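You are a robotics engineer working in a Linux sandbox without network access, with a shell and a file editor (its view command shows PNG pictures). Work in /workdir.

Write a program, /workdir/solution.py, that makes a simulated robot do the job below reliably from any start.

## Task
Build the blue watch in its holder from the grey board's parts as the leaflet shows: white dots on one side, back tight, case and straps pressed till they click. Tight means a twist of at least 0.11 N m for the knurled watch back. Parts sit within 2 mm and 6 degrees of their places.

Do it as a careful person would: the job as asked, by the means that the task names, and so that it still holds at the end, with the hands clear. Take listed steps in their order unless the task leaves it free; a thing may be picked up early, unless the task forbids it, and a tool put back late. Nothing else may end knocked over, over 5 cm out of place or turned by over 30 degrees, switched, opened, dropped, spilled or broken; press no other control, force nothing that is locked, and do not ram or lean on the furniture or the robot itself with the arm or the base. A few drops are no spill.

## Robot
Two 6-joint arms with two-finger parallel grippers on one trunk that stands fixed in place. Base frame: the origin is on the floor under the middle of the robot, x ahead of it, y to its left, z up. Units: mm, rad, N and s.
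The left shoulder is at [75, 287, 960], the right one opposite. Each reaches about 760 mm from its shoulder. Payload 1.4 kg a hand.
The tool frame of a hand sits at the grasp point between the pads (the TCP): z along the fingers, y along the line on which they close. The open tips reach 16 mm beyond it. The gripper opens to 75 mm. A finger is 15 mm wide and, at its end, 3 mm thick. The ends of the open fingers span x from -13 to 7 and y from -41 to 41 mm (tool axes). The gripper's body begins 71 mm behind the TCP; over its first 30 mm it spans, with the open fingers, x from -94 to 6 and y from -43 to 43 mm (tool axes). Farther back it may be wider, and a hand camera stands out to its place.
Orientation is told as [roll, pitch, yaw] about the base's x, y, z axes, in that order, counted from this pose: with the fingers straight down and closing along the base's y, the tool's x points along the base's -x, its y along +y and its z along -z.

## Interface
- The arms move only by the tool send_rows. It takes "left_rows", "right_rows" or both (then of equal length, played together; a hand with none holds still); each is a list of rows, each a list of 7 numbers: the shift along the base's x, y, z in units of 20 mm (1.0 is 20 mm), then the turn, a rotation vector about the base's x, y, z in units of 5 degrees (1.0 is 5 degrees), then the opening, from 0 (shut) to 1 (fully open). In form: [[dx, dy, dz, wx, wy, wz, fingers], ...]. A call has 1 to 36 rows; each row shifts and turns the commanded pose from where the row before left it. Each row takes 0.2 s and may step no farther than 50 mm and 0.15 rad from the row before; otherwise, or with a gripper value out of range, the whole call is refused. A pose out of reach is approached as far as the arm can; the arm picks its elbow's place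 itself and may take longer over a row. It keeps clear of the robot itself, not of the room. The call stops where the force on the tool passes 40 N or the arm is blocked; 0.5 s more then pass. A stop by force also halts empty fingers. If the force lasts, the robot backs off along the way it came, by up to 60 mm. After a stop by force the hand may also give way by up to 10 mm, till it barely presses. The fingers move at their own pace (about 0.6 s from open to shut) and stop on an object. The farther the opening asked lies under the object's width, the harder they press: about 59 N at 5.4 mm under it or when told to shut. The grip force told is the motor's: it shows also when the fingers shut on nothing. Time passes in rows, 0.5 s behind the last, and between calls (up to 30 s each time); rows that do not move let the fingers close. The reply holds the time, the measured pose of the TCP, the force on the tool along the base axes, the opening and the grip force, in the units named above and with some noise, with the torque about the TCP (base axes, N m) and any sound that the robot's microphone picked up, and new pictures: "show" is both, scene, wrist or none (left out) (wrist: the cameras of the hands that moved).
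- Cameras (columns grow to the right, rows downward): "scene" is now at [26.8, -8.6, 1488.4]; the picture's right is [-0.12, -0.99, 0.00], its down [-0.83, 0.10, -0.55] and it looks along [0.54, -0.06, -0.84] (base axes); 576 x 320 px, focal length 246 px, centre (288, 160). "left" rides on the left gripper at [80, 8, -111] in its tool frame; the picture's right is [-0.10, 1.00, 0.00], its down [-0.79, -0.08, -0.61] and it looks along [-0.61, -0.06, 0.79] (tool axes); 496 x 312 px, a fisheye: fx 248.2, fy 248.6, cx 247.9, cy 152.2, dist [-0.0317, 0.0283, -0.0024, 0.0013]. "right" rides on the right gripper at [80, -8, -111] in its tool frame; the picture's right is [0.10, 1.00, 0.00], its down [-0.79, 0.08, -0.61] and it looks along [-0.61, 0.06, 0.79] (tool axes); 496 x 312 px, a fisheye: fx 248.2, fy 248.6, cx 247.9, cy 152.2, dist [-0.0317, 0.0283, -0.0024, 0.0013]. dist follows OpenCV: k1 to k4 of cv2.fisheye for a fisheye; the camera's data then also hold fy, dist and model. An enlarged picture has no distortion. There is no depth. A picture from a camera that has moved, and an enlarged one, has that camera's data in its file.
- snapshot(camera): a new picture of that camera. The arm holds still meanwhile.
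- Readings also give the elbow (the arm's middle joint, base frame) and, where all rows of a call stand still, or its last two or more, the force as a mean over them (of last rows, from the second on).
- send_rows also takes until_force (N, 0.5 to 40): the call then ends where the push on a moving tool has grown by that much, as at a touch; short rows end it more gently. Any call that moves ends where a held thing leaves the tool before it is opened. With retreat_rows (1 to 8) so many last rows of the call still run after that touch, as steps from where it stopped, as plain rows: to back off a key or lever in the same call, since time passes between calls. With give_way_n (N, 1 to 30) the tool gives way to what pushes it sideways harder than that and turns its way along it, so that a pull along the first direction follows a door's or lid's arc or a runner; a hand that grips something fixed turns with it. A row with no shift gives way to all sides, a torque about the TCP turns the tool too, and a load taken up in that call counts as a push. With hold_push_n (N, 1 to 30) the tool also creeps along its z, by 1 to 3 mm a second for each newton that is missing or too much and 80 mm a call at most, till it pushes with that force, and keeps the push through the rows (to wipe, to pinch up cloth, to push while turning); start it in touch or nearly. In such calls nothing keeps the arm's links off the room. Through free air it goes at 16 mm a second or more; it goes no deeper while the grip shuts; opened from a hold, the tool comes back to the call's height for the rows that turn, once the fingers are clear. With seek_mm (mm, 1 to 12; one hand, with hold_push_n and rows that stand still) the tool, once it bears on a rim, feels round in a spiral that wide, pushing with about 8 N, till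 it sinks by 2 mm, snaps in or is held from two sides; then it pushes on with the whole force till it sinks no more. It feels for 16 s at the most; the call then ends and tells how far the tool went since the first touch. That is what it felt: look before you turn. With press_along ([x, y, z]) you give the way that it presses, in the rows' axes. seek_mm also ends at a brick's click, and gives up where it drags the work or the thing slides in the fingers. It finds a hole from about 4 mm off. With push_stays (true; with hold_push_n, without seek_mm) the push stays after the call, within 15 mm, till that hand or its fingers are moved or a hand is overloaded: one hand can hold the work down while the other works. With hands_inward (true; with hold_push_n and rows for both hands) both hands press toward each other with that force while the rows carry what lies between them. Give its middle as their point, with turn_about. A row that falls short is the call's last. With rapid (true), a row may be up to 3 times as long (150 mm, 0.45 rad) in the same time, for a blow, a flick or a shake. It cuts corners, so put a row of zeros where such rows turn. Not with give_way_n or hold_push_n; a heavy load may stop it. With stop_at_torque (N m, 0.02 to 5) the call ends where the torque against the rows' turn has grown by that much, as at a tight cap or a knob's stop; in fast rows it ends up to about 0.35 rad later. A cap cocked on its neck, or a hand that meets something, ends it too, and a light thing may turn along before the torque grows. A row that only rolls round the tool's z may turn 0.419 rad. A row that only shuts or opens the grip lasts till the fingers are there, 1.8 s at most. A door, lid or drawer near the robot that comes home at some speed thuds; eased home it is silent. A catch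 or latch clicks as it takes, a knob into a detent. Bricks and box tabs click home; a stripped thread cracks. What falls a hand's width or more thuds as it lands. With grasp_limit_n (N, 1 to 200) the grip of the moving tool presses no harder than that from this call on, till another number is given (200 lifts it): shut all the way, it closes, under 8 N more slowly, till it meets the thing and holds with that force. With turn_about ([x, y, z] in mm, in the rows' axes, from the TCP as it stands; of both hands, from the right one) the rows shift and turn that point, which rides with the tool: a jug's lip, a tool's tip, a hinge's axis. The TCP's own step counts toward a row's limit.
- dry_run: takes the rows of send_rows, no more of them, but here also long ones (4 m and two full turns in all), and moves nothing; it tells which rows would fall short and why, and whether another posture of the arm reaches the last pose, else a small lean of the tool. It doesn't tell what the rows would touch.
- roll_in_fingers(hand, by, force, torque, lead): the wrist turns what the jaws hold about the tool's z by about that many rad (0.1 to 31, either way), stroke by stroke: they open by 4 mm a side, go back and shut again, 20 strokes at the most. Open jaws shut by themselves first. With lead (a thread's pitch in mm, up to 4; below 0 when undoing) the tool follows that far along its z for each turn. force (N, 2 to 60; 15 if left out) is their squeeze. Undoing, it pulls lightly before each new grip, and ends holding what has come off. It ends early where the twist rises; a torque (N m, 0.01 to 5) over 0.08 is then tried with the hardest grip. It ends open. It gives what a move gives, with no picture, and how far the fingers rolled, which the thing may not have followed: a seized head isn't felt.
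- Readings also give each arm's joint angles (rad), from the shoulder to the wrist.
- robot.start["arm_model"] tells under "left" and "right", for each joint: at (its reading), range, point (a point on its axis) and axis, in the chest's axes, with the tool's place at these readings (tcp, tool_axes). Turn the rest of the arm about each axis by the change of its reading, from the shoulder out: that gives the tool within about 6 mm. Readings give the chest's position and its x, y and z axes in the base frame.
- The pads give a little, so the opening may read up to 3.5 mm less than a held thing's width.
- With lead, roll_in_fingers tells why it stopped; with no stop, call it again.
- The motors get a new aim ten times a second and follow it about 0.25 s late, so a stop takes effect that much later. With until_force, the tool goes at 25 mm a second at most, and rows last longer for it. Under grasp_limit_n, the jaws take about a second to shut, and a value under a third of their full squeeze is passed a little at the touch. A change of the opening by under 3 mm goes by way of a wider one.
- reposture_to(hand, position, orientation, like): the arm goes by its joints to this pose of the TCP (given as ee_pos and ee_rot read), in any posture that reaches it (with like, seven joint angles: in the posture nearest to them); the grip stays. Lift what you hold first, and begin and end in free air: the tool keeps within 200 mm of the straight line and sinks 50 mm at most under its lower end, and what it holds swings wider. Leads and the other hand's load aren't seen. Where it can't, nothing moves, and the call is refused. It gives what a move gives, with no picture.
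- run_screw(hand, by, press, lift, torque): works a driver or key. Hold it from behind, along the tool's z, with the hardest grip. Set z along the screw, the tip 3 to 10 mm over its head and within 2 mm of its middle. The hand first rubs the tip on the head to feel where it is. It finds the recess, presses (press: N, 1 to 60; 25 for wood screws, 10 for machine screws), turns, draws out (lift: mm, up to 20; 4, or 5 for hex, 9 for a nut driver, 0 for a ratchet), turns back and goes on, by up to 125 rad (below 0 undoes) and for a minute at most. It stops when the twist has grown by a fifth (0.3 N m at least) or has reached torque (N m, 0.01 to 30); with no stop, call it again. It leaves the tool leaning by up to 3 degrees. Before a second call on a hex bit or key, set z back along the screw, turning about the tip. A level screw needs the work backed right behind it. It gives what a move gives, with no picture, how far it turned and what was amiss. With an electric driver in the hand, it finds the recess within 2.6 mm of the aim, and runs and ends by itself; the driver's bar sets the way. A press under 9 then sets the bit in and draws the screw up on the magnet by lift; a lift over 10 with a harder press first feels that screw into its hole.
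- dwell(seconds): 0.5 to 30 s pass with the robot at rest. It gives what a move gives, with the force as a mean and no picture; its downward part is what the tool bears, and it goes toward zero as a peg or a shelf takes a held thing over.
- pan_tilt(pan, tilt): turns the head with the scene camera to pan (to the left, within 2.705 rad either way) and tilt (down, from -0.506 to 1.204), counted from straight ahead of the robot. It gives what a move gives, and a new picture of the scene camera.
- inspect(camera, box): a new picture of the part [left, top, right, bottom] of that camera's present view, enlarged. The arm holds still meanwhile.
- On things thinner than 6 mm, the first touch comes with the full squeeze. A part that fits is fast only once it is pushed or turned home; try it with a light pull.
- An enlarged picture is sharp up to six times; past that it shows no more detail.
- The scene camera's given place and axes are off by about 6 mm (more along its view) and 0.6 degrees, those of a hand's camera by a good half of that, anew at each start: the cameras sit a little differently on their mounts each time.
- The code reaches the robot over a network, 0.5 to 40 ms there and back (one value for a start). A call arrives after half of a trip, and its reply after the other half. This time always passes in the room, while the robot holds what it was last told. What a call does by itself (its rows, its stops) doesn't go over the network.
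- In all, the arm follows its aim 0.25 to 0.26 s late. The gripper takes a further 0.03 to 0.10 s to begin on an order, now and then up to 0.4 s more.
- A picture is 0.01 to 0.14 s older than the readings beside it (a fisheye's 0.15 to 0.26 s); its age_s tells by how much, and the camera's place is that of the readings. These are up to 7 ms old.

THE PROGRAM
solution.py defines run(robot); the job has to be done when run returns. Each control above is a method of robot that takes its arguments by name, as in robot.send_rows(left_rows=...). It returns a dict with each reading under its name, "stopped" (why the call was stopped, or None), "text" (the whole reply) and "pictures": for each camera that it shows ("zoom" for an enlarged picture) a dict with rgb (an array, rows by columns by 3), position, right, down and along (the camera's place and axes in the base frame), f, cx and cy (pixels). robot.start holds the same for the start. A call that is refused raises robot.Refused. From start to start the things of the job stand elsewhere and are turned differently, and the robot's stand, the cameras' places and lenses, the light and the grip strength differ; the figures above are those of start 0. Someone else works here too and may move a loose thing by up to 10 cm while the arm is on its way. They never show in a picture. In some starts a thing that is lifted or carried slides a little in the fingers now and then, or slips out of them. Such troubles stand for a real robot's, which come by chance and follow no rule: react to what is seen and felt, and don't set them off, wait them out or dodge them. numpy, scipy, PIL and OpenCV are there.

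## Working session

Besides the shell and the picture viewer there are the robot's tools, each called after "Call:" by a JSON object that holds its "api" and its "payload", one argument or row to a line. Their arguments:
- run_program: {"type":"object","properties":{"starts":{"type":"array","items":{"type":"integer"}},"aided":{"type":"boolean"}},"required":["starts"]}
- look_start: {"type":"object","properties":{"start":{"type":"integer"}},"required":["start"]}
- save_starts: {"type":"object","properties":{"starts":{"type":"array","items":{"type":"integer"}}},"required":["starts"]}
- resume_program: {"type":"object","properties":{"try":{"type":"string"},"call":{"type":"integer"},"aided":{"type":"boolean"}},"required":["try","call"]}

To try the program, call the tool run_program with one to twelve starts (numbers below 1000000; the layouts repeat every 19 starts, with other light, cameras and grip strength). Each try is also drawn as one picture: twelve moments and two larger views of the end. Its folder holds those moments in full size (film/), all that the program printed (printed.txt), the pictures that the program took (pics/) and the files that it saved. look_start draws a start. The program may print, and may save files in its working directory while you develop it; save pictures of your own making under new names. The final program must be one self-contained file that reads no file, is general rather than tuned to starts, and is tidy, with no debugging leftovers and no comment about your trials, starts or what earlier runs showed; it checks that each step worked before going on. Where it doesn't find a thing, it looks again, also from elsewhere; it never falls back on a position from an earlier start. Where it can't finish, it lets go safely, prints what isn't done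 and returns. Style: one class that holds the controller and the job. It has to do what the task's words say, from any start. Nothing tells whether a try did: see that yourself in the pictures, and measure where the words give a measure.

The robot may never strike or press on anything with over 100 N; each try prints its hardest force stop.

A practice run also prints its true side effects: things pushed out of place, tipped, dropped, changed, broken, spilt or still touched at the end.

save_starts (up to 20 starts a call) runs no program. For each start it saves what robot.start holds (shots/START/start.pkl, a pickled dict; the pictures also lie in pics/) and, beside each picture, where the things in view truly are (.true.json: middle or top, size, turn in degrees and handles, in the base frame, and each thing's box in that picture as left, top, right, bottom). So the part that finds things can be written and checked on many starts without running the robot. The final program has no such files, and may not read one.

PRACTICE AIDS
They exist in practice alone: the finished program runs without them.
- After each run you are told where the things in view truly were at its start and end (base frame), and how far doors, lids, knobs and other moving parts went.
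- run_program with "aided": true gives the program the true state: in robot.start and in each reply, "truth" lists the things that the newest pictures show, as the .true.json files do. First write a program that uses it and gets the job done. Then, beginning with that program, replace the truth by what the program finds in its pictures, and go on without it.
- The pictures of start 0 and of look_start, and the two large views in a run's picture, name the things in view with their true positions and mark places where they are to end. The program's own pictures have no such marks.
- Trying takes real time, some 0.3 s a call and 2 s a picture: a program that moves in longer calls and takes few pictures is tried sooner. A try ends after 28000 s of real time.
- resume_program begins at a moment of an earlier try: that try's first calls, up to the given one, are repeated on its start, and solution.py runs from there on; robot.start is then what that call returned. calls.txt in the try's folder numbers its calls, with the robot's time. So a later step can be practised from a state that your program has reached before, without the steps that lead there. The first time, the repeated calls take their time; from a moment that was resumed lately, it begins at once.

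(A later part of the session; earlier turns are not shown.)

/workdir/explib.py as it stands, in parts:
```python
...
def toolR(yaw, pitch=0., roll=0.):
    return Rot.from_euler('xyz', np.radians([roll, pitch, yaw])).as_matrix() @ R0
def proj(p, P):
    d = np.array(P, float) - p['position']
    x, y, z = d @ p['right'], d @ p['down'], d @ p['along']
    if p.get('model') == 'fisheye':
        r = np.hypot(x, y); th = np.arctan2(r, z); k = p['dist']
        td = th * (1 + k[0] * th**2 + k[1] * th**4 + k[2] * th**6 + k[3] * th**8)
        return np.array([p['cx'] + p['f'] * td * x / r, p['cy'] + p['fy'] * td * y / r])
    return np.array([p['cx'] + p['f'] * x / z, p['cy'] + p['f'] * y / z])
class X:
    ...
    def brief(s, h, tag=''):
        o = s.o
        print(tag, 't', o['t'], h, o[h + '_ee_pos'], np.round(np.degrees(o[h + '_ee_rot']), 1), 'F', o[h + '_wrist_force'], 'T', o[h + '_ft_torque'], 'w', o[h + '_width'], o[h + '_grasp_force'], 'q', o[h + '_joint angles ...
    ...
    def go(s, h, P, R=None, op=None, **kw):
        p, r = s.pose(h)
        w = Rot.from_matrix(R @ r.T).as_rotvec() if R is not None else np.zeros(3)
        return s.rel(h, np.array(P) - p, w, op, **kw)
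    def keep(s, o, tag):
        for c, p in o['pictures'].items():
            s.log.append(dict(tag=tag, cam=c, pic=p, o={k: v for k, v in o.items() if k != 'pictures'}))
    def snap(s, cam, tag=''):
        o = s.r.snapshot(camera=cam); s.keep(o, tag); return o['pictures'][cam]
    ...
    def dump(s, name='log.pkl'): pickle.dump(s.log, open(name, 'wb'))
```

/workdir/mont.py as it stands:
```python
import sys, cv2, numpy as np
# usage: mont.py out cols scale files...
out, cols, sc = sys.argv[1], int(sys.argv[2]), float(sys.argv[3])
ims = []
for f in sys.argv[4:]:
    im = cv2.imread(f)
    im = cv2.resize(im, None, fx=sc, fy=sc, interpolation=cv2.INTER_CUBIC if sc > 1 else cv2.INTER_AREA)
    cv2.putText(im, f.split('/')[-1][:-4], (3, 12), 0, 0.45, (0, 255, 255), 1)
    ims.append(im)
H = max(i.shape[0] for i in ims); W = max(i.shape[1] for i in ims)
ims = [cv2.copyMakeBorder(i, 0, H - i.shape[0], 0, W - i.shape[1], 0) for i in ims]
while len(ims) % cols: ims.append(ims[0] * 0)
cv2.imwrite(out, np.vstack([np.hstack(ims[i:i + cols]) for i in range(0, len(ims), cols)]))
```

View /workdir/tmp/m.png

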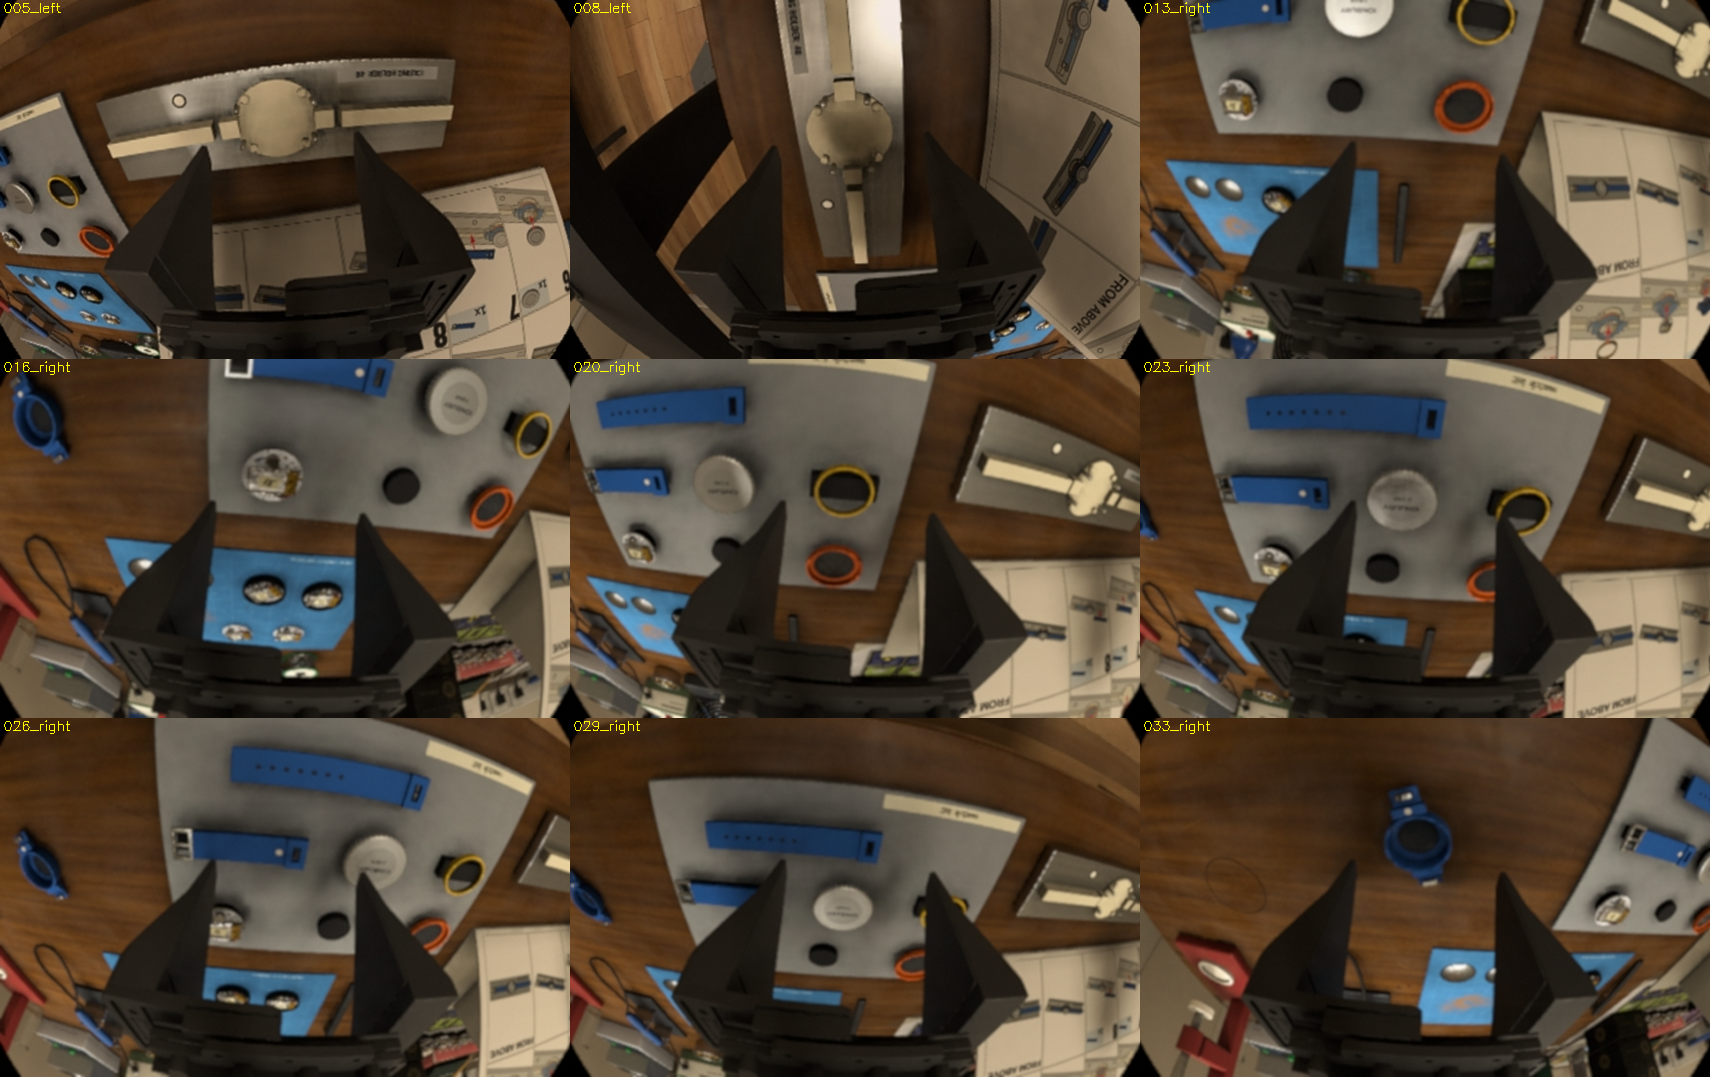

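View /workdir/tmp/m2.png

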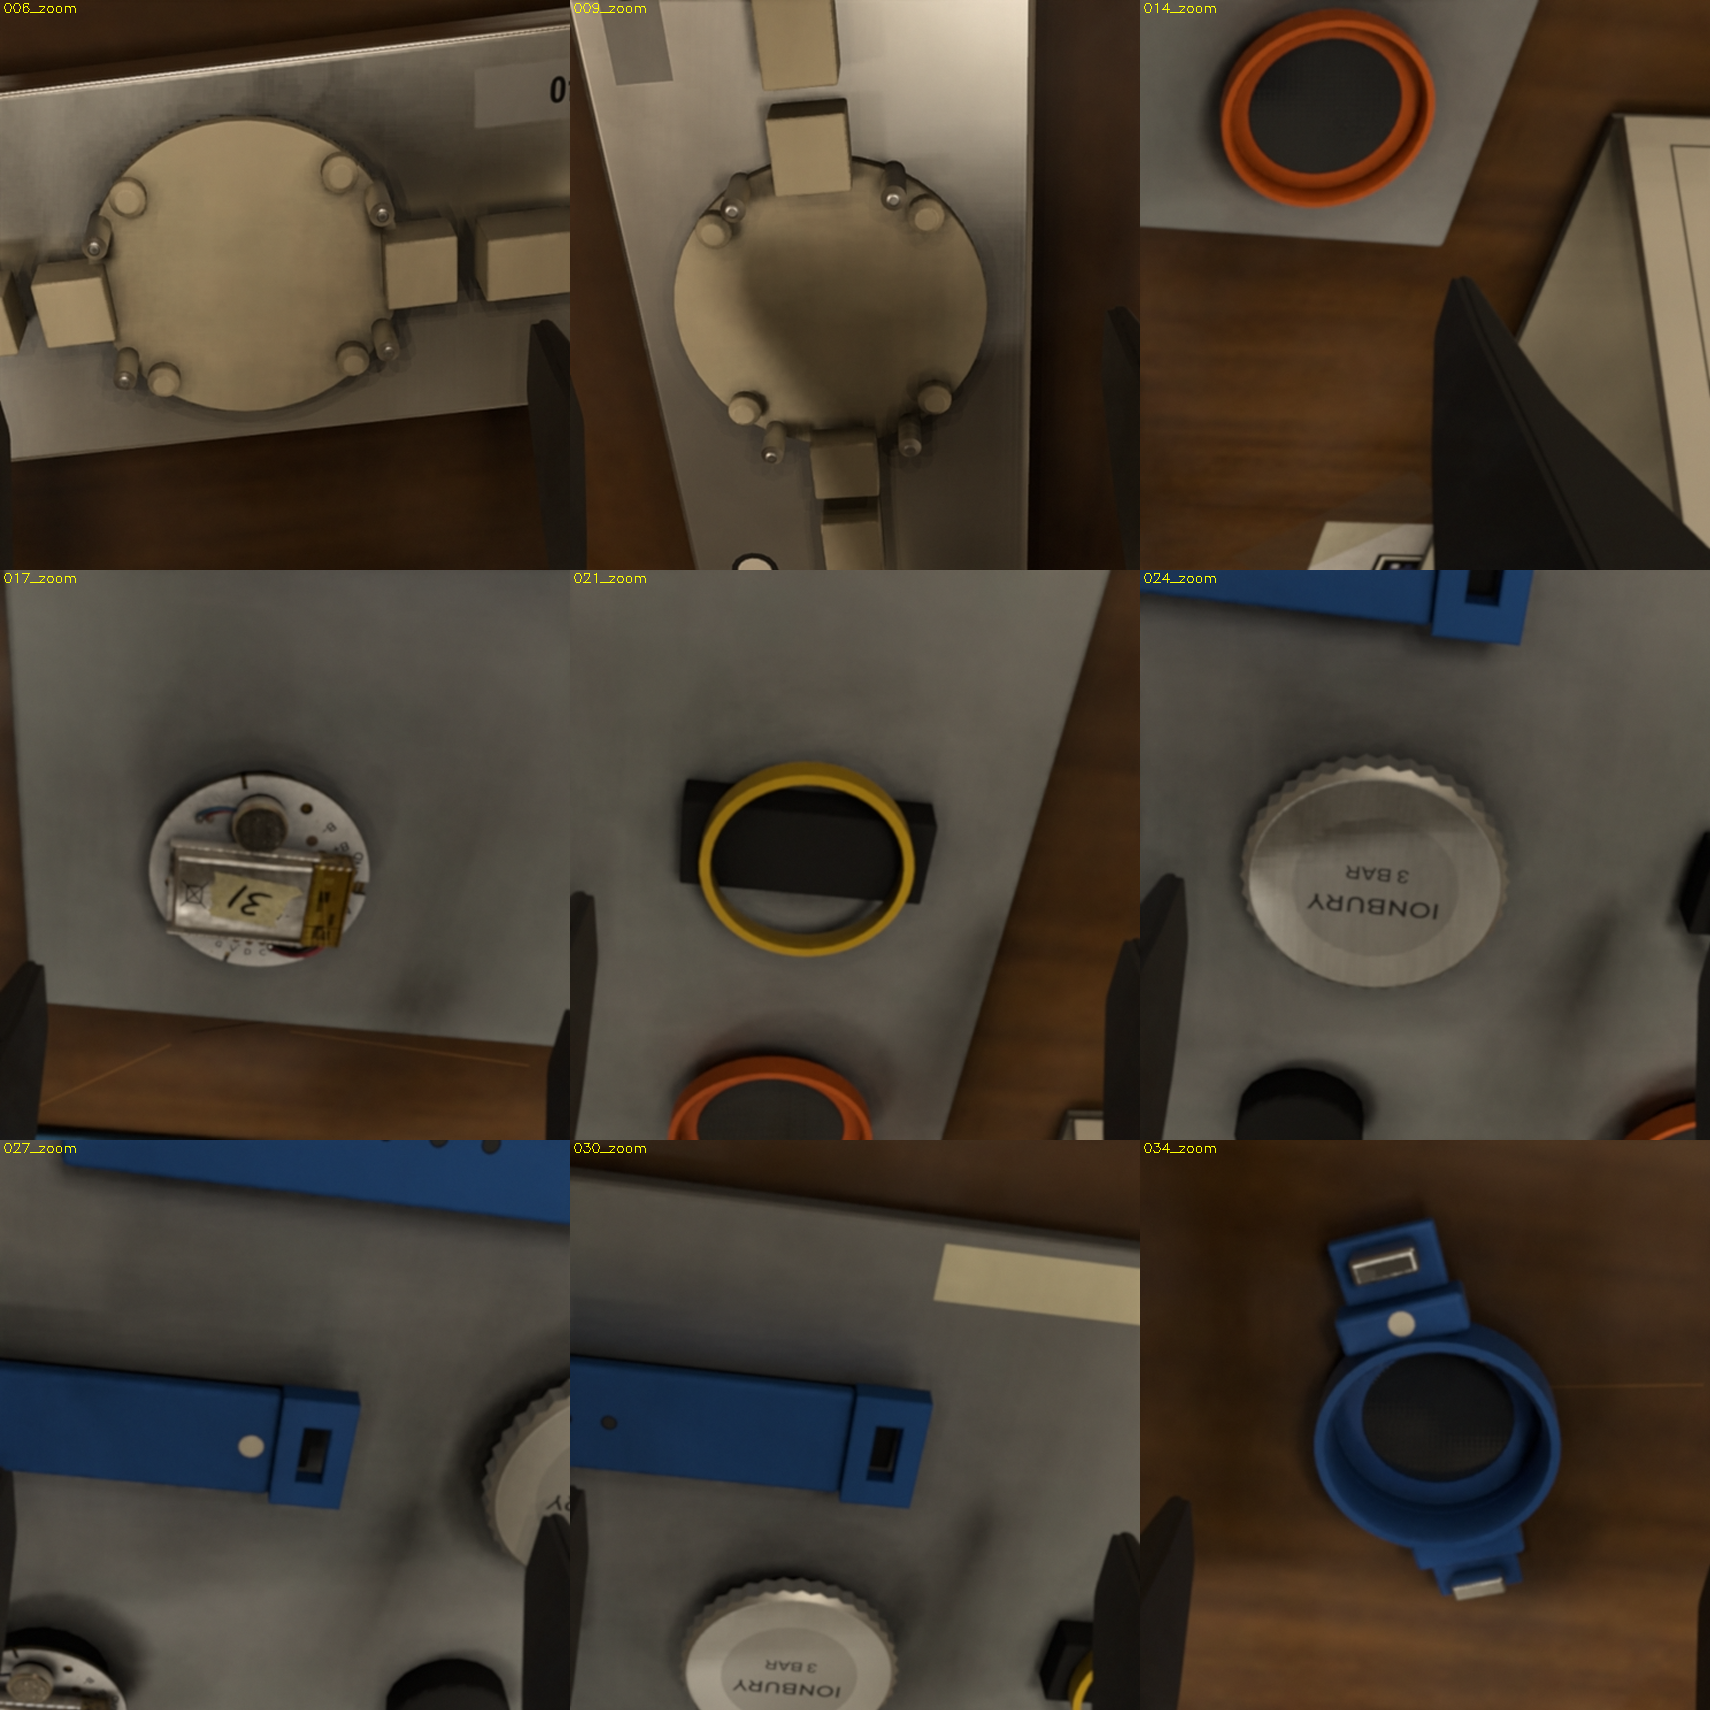

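```bash
cd /workdir; cat >> explib.py <<'EOF'
    def zoom2(s, cam, c, w, tag=''):
        l = float(np.clip(c[0] - w / 2, 0, 496 - w)); t = float(np.clip(c[1] - w / 2, 0, 312 - w))
        o = s.r.inspect(camera=cam, box=[l, t, l + w, t + w]); s.keep(o, tag); return o['pictures']['zoom']
EOF
cat > e2.py <<'EOF'
def run(robot):
    x = X(robot)
    x.go('right', [300, -400, 950], toolR(0))
    x.go('left', [290, 160, 950], toolR(0))
    x.go('left', [340, 160, 830], toolR(0, -40)); x.brief('left')
    H = np.array([410, 160, 798.])
    p = x.snap('left', 'holder_side')
    x.zoom2('left', proj(p, H), 110, 'holder_side')
    x.zoom2('left', proj(p, H + [0, -30, 0]), 83, 'holder_side')
    x.go('left', [430, 244, 930], toolR(0, -30)); x.brief('left')
    p = x.snap('left', 'leaflet')
    for v in (45, 125):
        for u in (130, 210, 290, 370):
            x.zoom2('left', (u, v + 40), 90, 'leaflet')
    x.go('left', [300, 350, 950], toolR(0))
    x.go('right', [380, -130, 840], toolR(0, -30)); x.brief('right')
    p = x.snap('right', 'side')
    for n, P in dict(bezel=[510, -40, 797], disp=[510, -210, 798], ring=[443, -40, 797], back=[443, -115, 798], holed=[393, -115, 797]).items():
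        x.zoom2('right', proj(p, P), 83, n)
    x.go('right', [470, -210, 850], toolR(0, -35)); x.brief('right')
    p = x.snap('right', 'side2')
    x.zoom2('right', proj(p, [510, -210, 798]), 83, 'disp')
    x.go('right', [400, -340, 850], toolR(-30, -35)); x.brief('right')
    x.go('right', [430, -400, 815], toolR(30, -35)); x.brief('right')
    p = x.snap('right', 'side3')
    x.zoom2('right', proj(p, [477, -375, 786]), 110, 'case')
    x.go('right', [400, -400, 860], toolR(30, -35)); x.brief('right')
    x.go('right', [477, -420, 860], toolR(100, -30)); x.brief('right')
    x.go('right', [477, -425, 815], toolR(100, -30)); x.brief('right')
    p = x.snap('right', 'side4')
    x.zoom2('right', proj(p, [477, -375, 786]), 130, 'case')
    x.zoom2('right', proj(p, [443, -199, 797]), 83, 'buckle')
    x.dump()
EOF
cat explib.py e2.py > solution.py
```

```text
(no output)
```

Call:
{"api": "run_program", "payload": {
  "starts": [2]
}}

```text
start 2: the program ran to its end; ended at 21 s after 37 calls; force stops 0; side effects: none; picture: runs/004_start2/film.png
truly, at the start (base frame, mm): orange bezel middle [510.0, -40.0, 797.0], turned -90.0 degrees; round display board middle [510.0, -210.0, 798.0], turned -90.0 degrees; yellow retaining ring middle [443.0, -40.0, 797.0], turned -90.0 degrees; blue watch case middle [477.0, -375.0, 786.0], turned -160.0 degrees; knurled watch back middle [443.0, -115.0, 798.0], turned -90.0 degrees; buckle strap middle [443.0, -199.0, 797.0], turned -90.0 degrees; holed strap middle [393.0, -152.0, 797.0], turned 90.0 degrees; watch holder middle [410.0, 160.0, 793.0], turned -90.0 degrees; watch kit board middle [455.0, -125.0, 787.0], turned -90.0 degrees; watch leaflet middle [596.0, 244.0, 913.0], turned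 -87.0 degrees
truly, at the end (base frame, mm): orange bezel middle [510.0, -40.0, 797.0], turned -90.0 degrees; round display board middle [510.0, -210.0, 798.0], turned -90.0 degrees; yellow retaining ring middle [443.0, -40.0, 797.0], turned -90.0 degrees; blue watch case middle [477.0, -375.0, 786.0], turned -160.0 degrees; knurled watch back middle [443.0, -115.0, 798.0], turned -90.0 degrees; buckle strap middle [443.0, -199.0, 797.0], turned -90.0 degrees; holed strap middle [393.0, -152.0, 797.0], turned 90.0 degrees; smudged case back middle [630.0, -318.0, 785.0], turned -90.0 degrees; case back middle [630.0, -270.0, 785.0], turned -90.0 degrees; watch holder middle [410.0, 160.0, 793.0], turned -90.0 degrees; soldering iron middle [775.0, -415.0, 822.0], turned 0.0 degrees; circuit board middle [635.0, -205.0, 790.0], turned -55.0 degrees; open watch head middle [635.0, -205.0, 789.0], turned -90.0 degrees; press ram middle [680.0, -615.0, 883.0], slid to 0.0 (shut 0.0, open 42.0); soldering mat middle [685.0, -225.0, 782.0], turned -90.0 degrees; watch kit board middle [455.0, -125.0, 787.0], turned -90.0 degrees
truly, parts that move: press ram slides from 0 (shut) to 42 (open) mm: 0 at the start, 0 to 0 on the way, 0 at the end
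 t 4.5 left [340.5, 159.4, 834.2] [ -1.3 -40.2   0.7] F [0.4, 1.2, 0.7] T [-0.03, 0.07, 0.03] w 74.9 0.0 q [0.588, 0.012, 0.0, 2.562, -0.052, 1.923, 0.476] 
 t 6.3 left [427.1, 242.1, 928.3] [  0.8 -30.5  -0.8] F [-1.5, -0.2, -0.7] T [-0.02, -0.03, 0.01] w 74.9 0.0 q [0.183, 0.096, 0.0, 1.976, 0.546, 1.67, 0.147] 
 t 11.2 right [377.0, -131.0, 837.3] [  0.1 -29.2   0.3] F [-1.0, -0.5, 0.7] T [-0.01, 0.0, 0.03] w 75.0 0.1 q [0.552, 0.244, 0.0, 2.18, 0.271, 1.826, 0.487] 
 t 13.1 right [472.4, -210.0, 849.4] [  0.2 -35.2  -0.9] F [-1.7, -0.3, 0.3] T [-0.06, 0.03, -0.03] w 75.0 0.0 q [0.251, 0.347, 0.0, 2.033, 0.161, 1.719, 0.22] 
 t 14.7 right [402.4, -335.8, 847.6] [  0.2 -35.5 -29.1] F [-0.8, -0.1, -0.5] T [-0.03, 0.0, 0.05] w 75.0 0.1 q [-0.023, 0.106, 0.0, 2.349, 0.122, 1.841, 0.405] 
 t 16.8 right [429.3, -400.7, 818.6] [ -0.9 -35.   29.6] F [-2.0, 1.6, 0.4] T [-0.05, -0.01, -0.06] w 75.0 0.0 q [-0.384, 0.368, 0.0, 2.124, 0.227, 1.115, -0.798] 
 t 17.9 right [398.7, -402.2, 856.3] [  0.8 -34.4  29.6] F [0.3, -0.7, -0.6] T [0.0, -0.03, -0.04] w 75.0 0.1 q [-0.429, 0.215, 0.0, 2.14, 0.419, 1.086, -0.859] 
 t 20.4 right [470.2, -415.7, 866.7] [ -0.2 -30.8  91.8] F [-1.2, 0.6, -0.1] T [0.03, 0.0, -0.01] w 75.0 0.1 q [-0.377, 0.803, 0.0, 1.164, 1.403, 1.08, -2.037] 
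 t 21.1 right [470.8, -415.3, 862.6] [  0.3 -30.7  91.9] F [-1.7, 1.0, -0.1] T [0.02, 0.01, -0.05] w 75.0 0.1 q [-0.374, 0.815, 0.0, 1.159, 1.403, 1.086, -2.039]
```

```bash
cd /workdir; p=runs/004_start2/pics; Z=($p/*_zoom.png); python3 mont.py tmp/m.png 4 0.9 ${Z[@]:2:8};  python3 mont.py tmp/m2.png 4 0.9 ${Z[@]:0:2} ${Z[@]:10}
```

```text
(no output)
```

View /workdir/tmp/m.png

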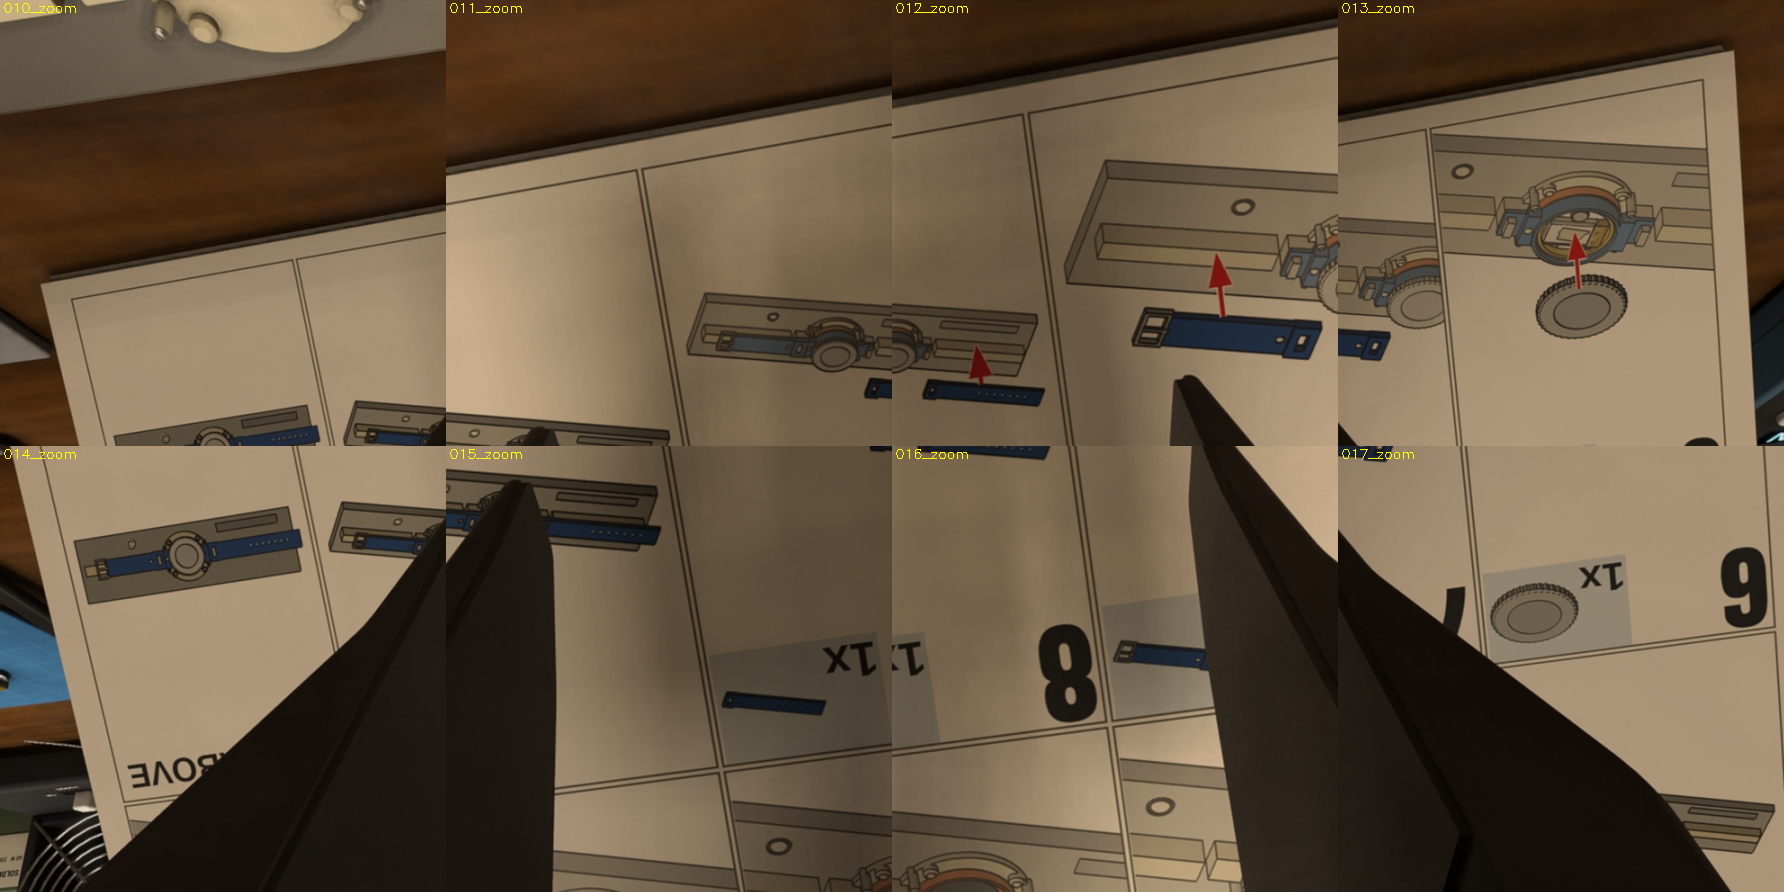

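View /workdir/tmp/m2.png

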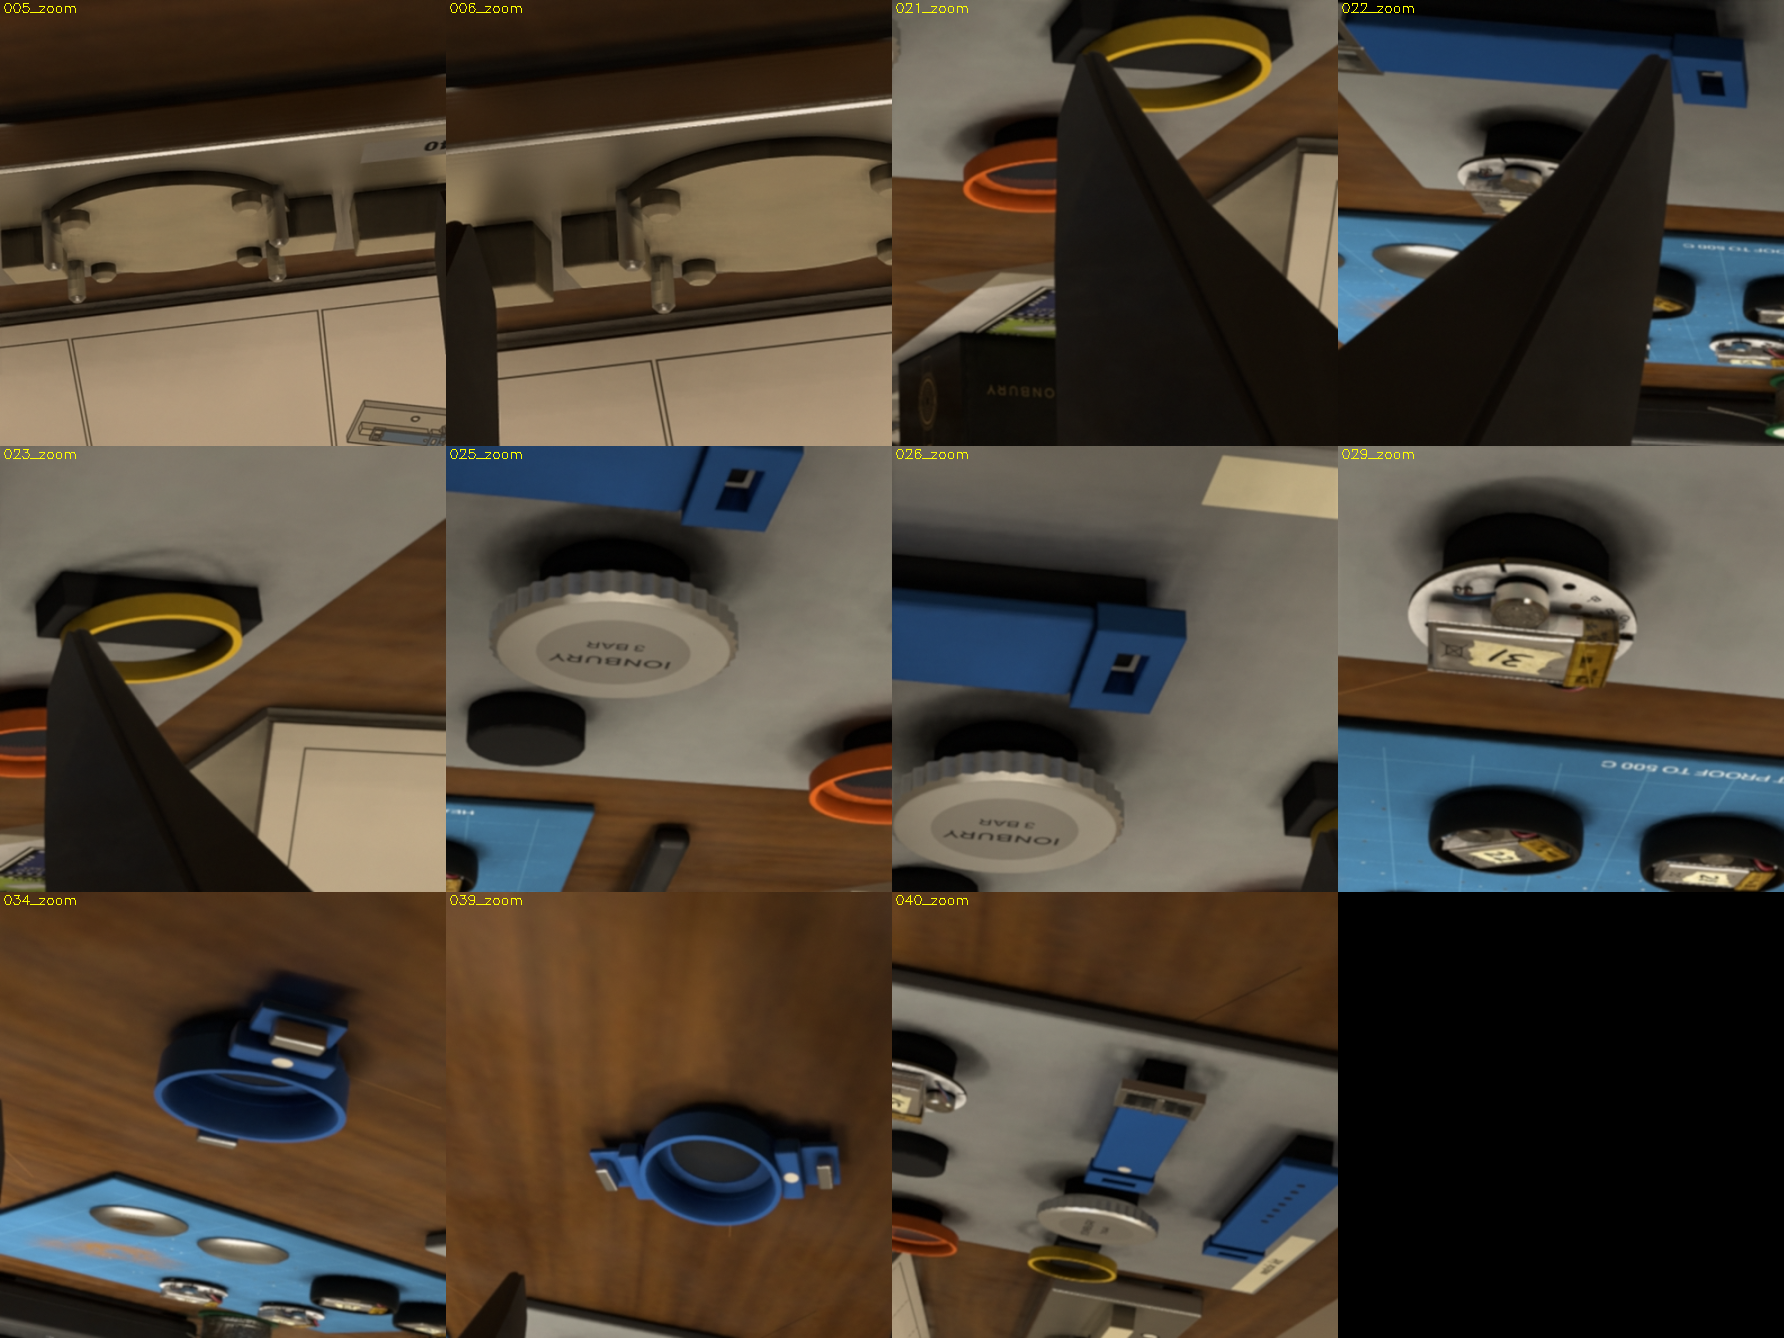

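```bash
cd /workdir
cat > dev.py <<'EOF'
import json, pickle, glob, numpy as np, cv2
def loadpic(path):
    p = json.load(open(path[:-4] + '.json'))
    p = {k: (np.array(v) if isinstance(v, list) else v) for k, v in p.items()}
    p['rgb'] = cv2.imread(path)[:, :, ::-1].copy()
    return p
def grid(ims, cols, out, sc=1):
    ims = [cv2.resize(i, None, fx=sc, fy=sc, interpolation=cv2.INTER_AREA if sc < 1 else cv2.INTER_CUBIC) if sc != 1 else i for i in ims]
    H = max(i.shape[0] for i in ims); W = max(i.shape[1] for i in ims)
    ims = [cv2.copyMakeBorder(i, 0, H - i.shape[0], 0, W - i.shape[1], 0) for i in ims]
    while len(ims) % cols: ims.append(ims[0] * 0)
    cv2.imwrite(out, np.vstack([np.hstack(ims[i:i + cols]) for i in range(0, len(ims), cols)])[:, :, ::-1])
EOF
python3 - <<'EOF'
from dev import *
def rect(p,c,z,hx,hy,s):
    xs=c[0]+hx-np.arange(int(2*hx*s))/s; ys=c[1]+hy-np.arange(int(2*hy*s))/s
    X,Y=np.meshgrid(xs,ys,indexing='ij')
    d=np.stack([X,Y,X*0+z],-1)-p['position']
    u=p['cx']+p['f']*(d@p['right'])/(d@p['along']); v=p['cy']+p['f']*(d@p['down'])/(d@p['along'])
    im=cv2.remap(p['rgb'],u.astype('f4'),v.astype('f4'),cv2.INTER_CUBIC)
    for k in range(-int(hy//10),int(hy//10)+1):
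        x=int((hy-k*10)*s); cv2.line(im,(x,0),(x,8),(0,255,0)); cv2.putText(im,str(k*10),(x-10,20),0,0.35,(0,255,0))
    for k in range(-int(hx//10),int(hx//10)+1):
        y=int((hx-k*10)*s); cv2.line(im,(0,y),(8,y),(0,255,0)); cv2.putText(im,str(k*10),(10,y+4),0,0.35,(0,255,0))
    return im
a=rect(loadpic('runs/002_start2/pics/012_zoom.png'),[410,160],800,45,140,5)
b=rect(loadpic('runs/002_start2/pics/011_zoom.png'),[455,-125],798,100,140,5)
cv2.imwrite('tmp/m.png',np.vstack([a,b])[:,:,::-1])
EOF
```

```text
(no output)
```

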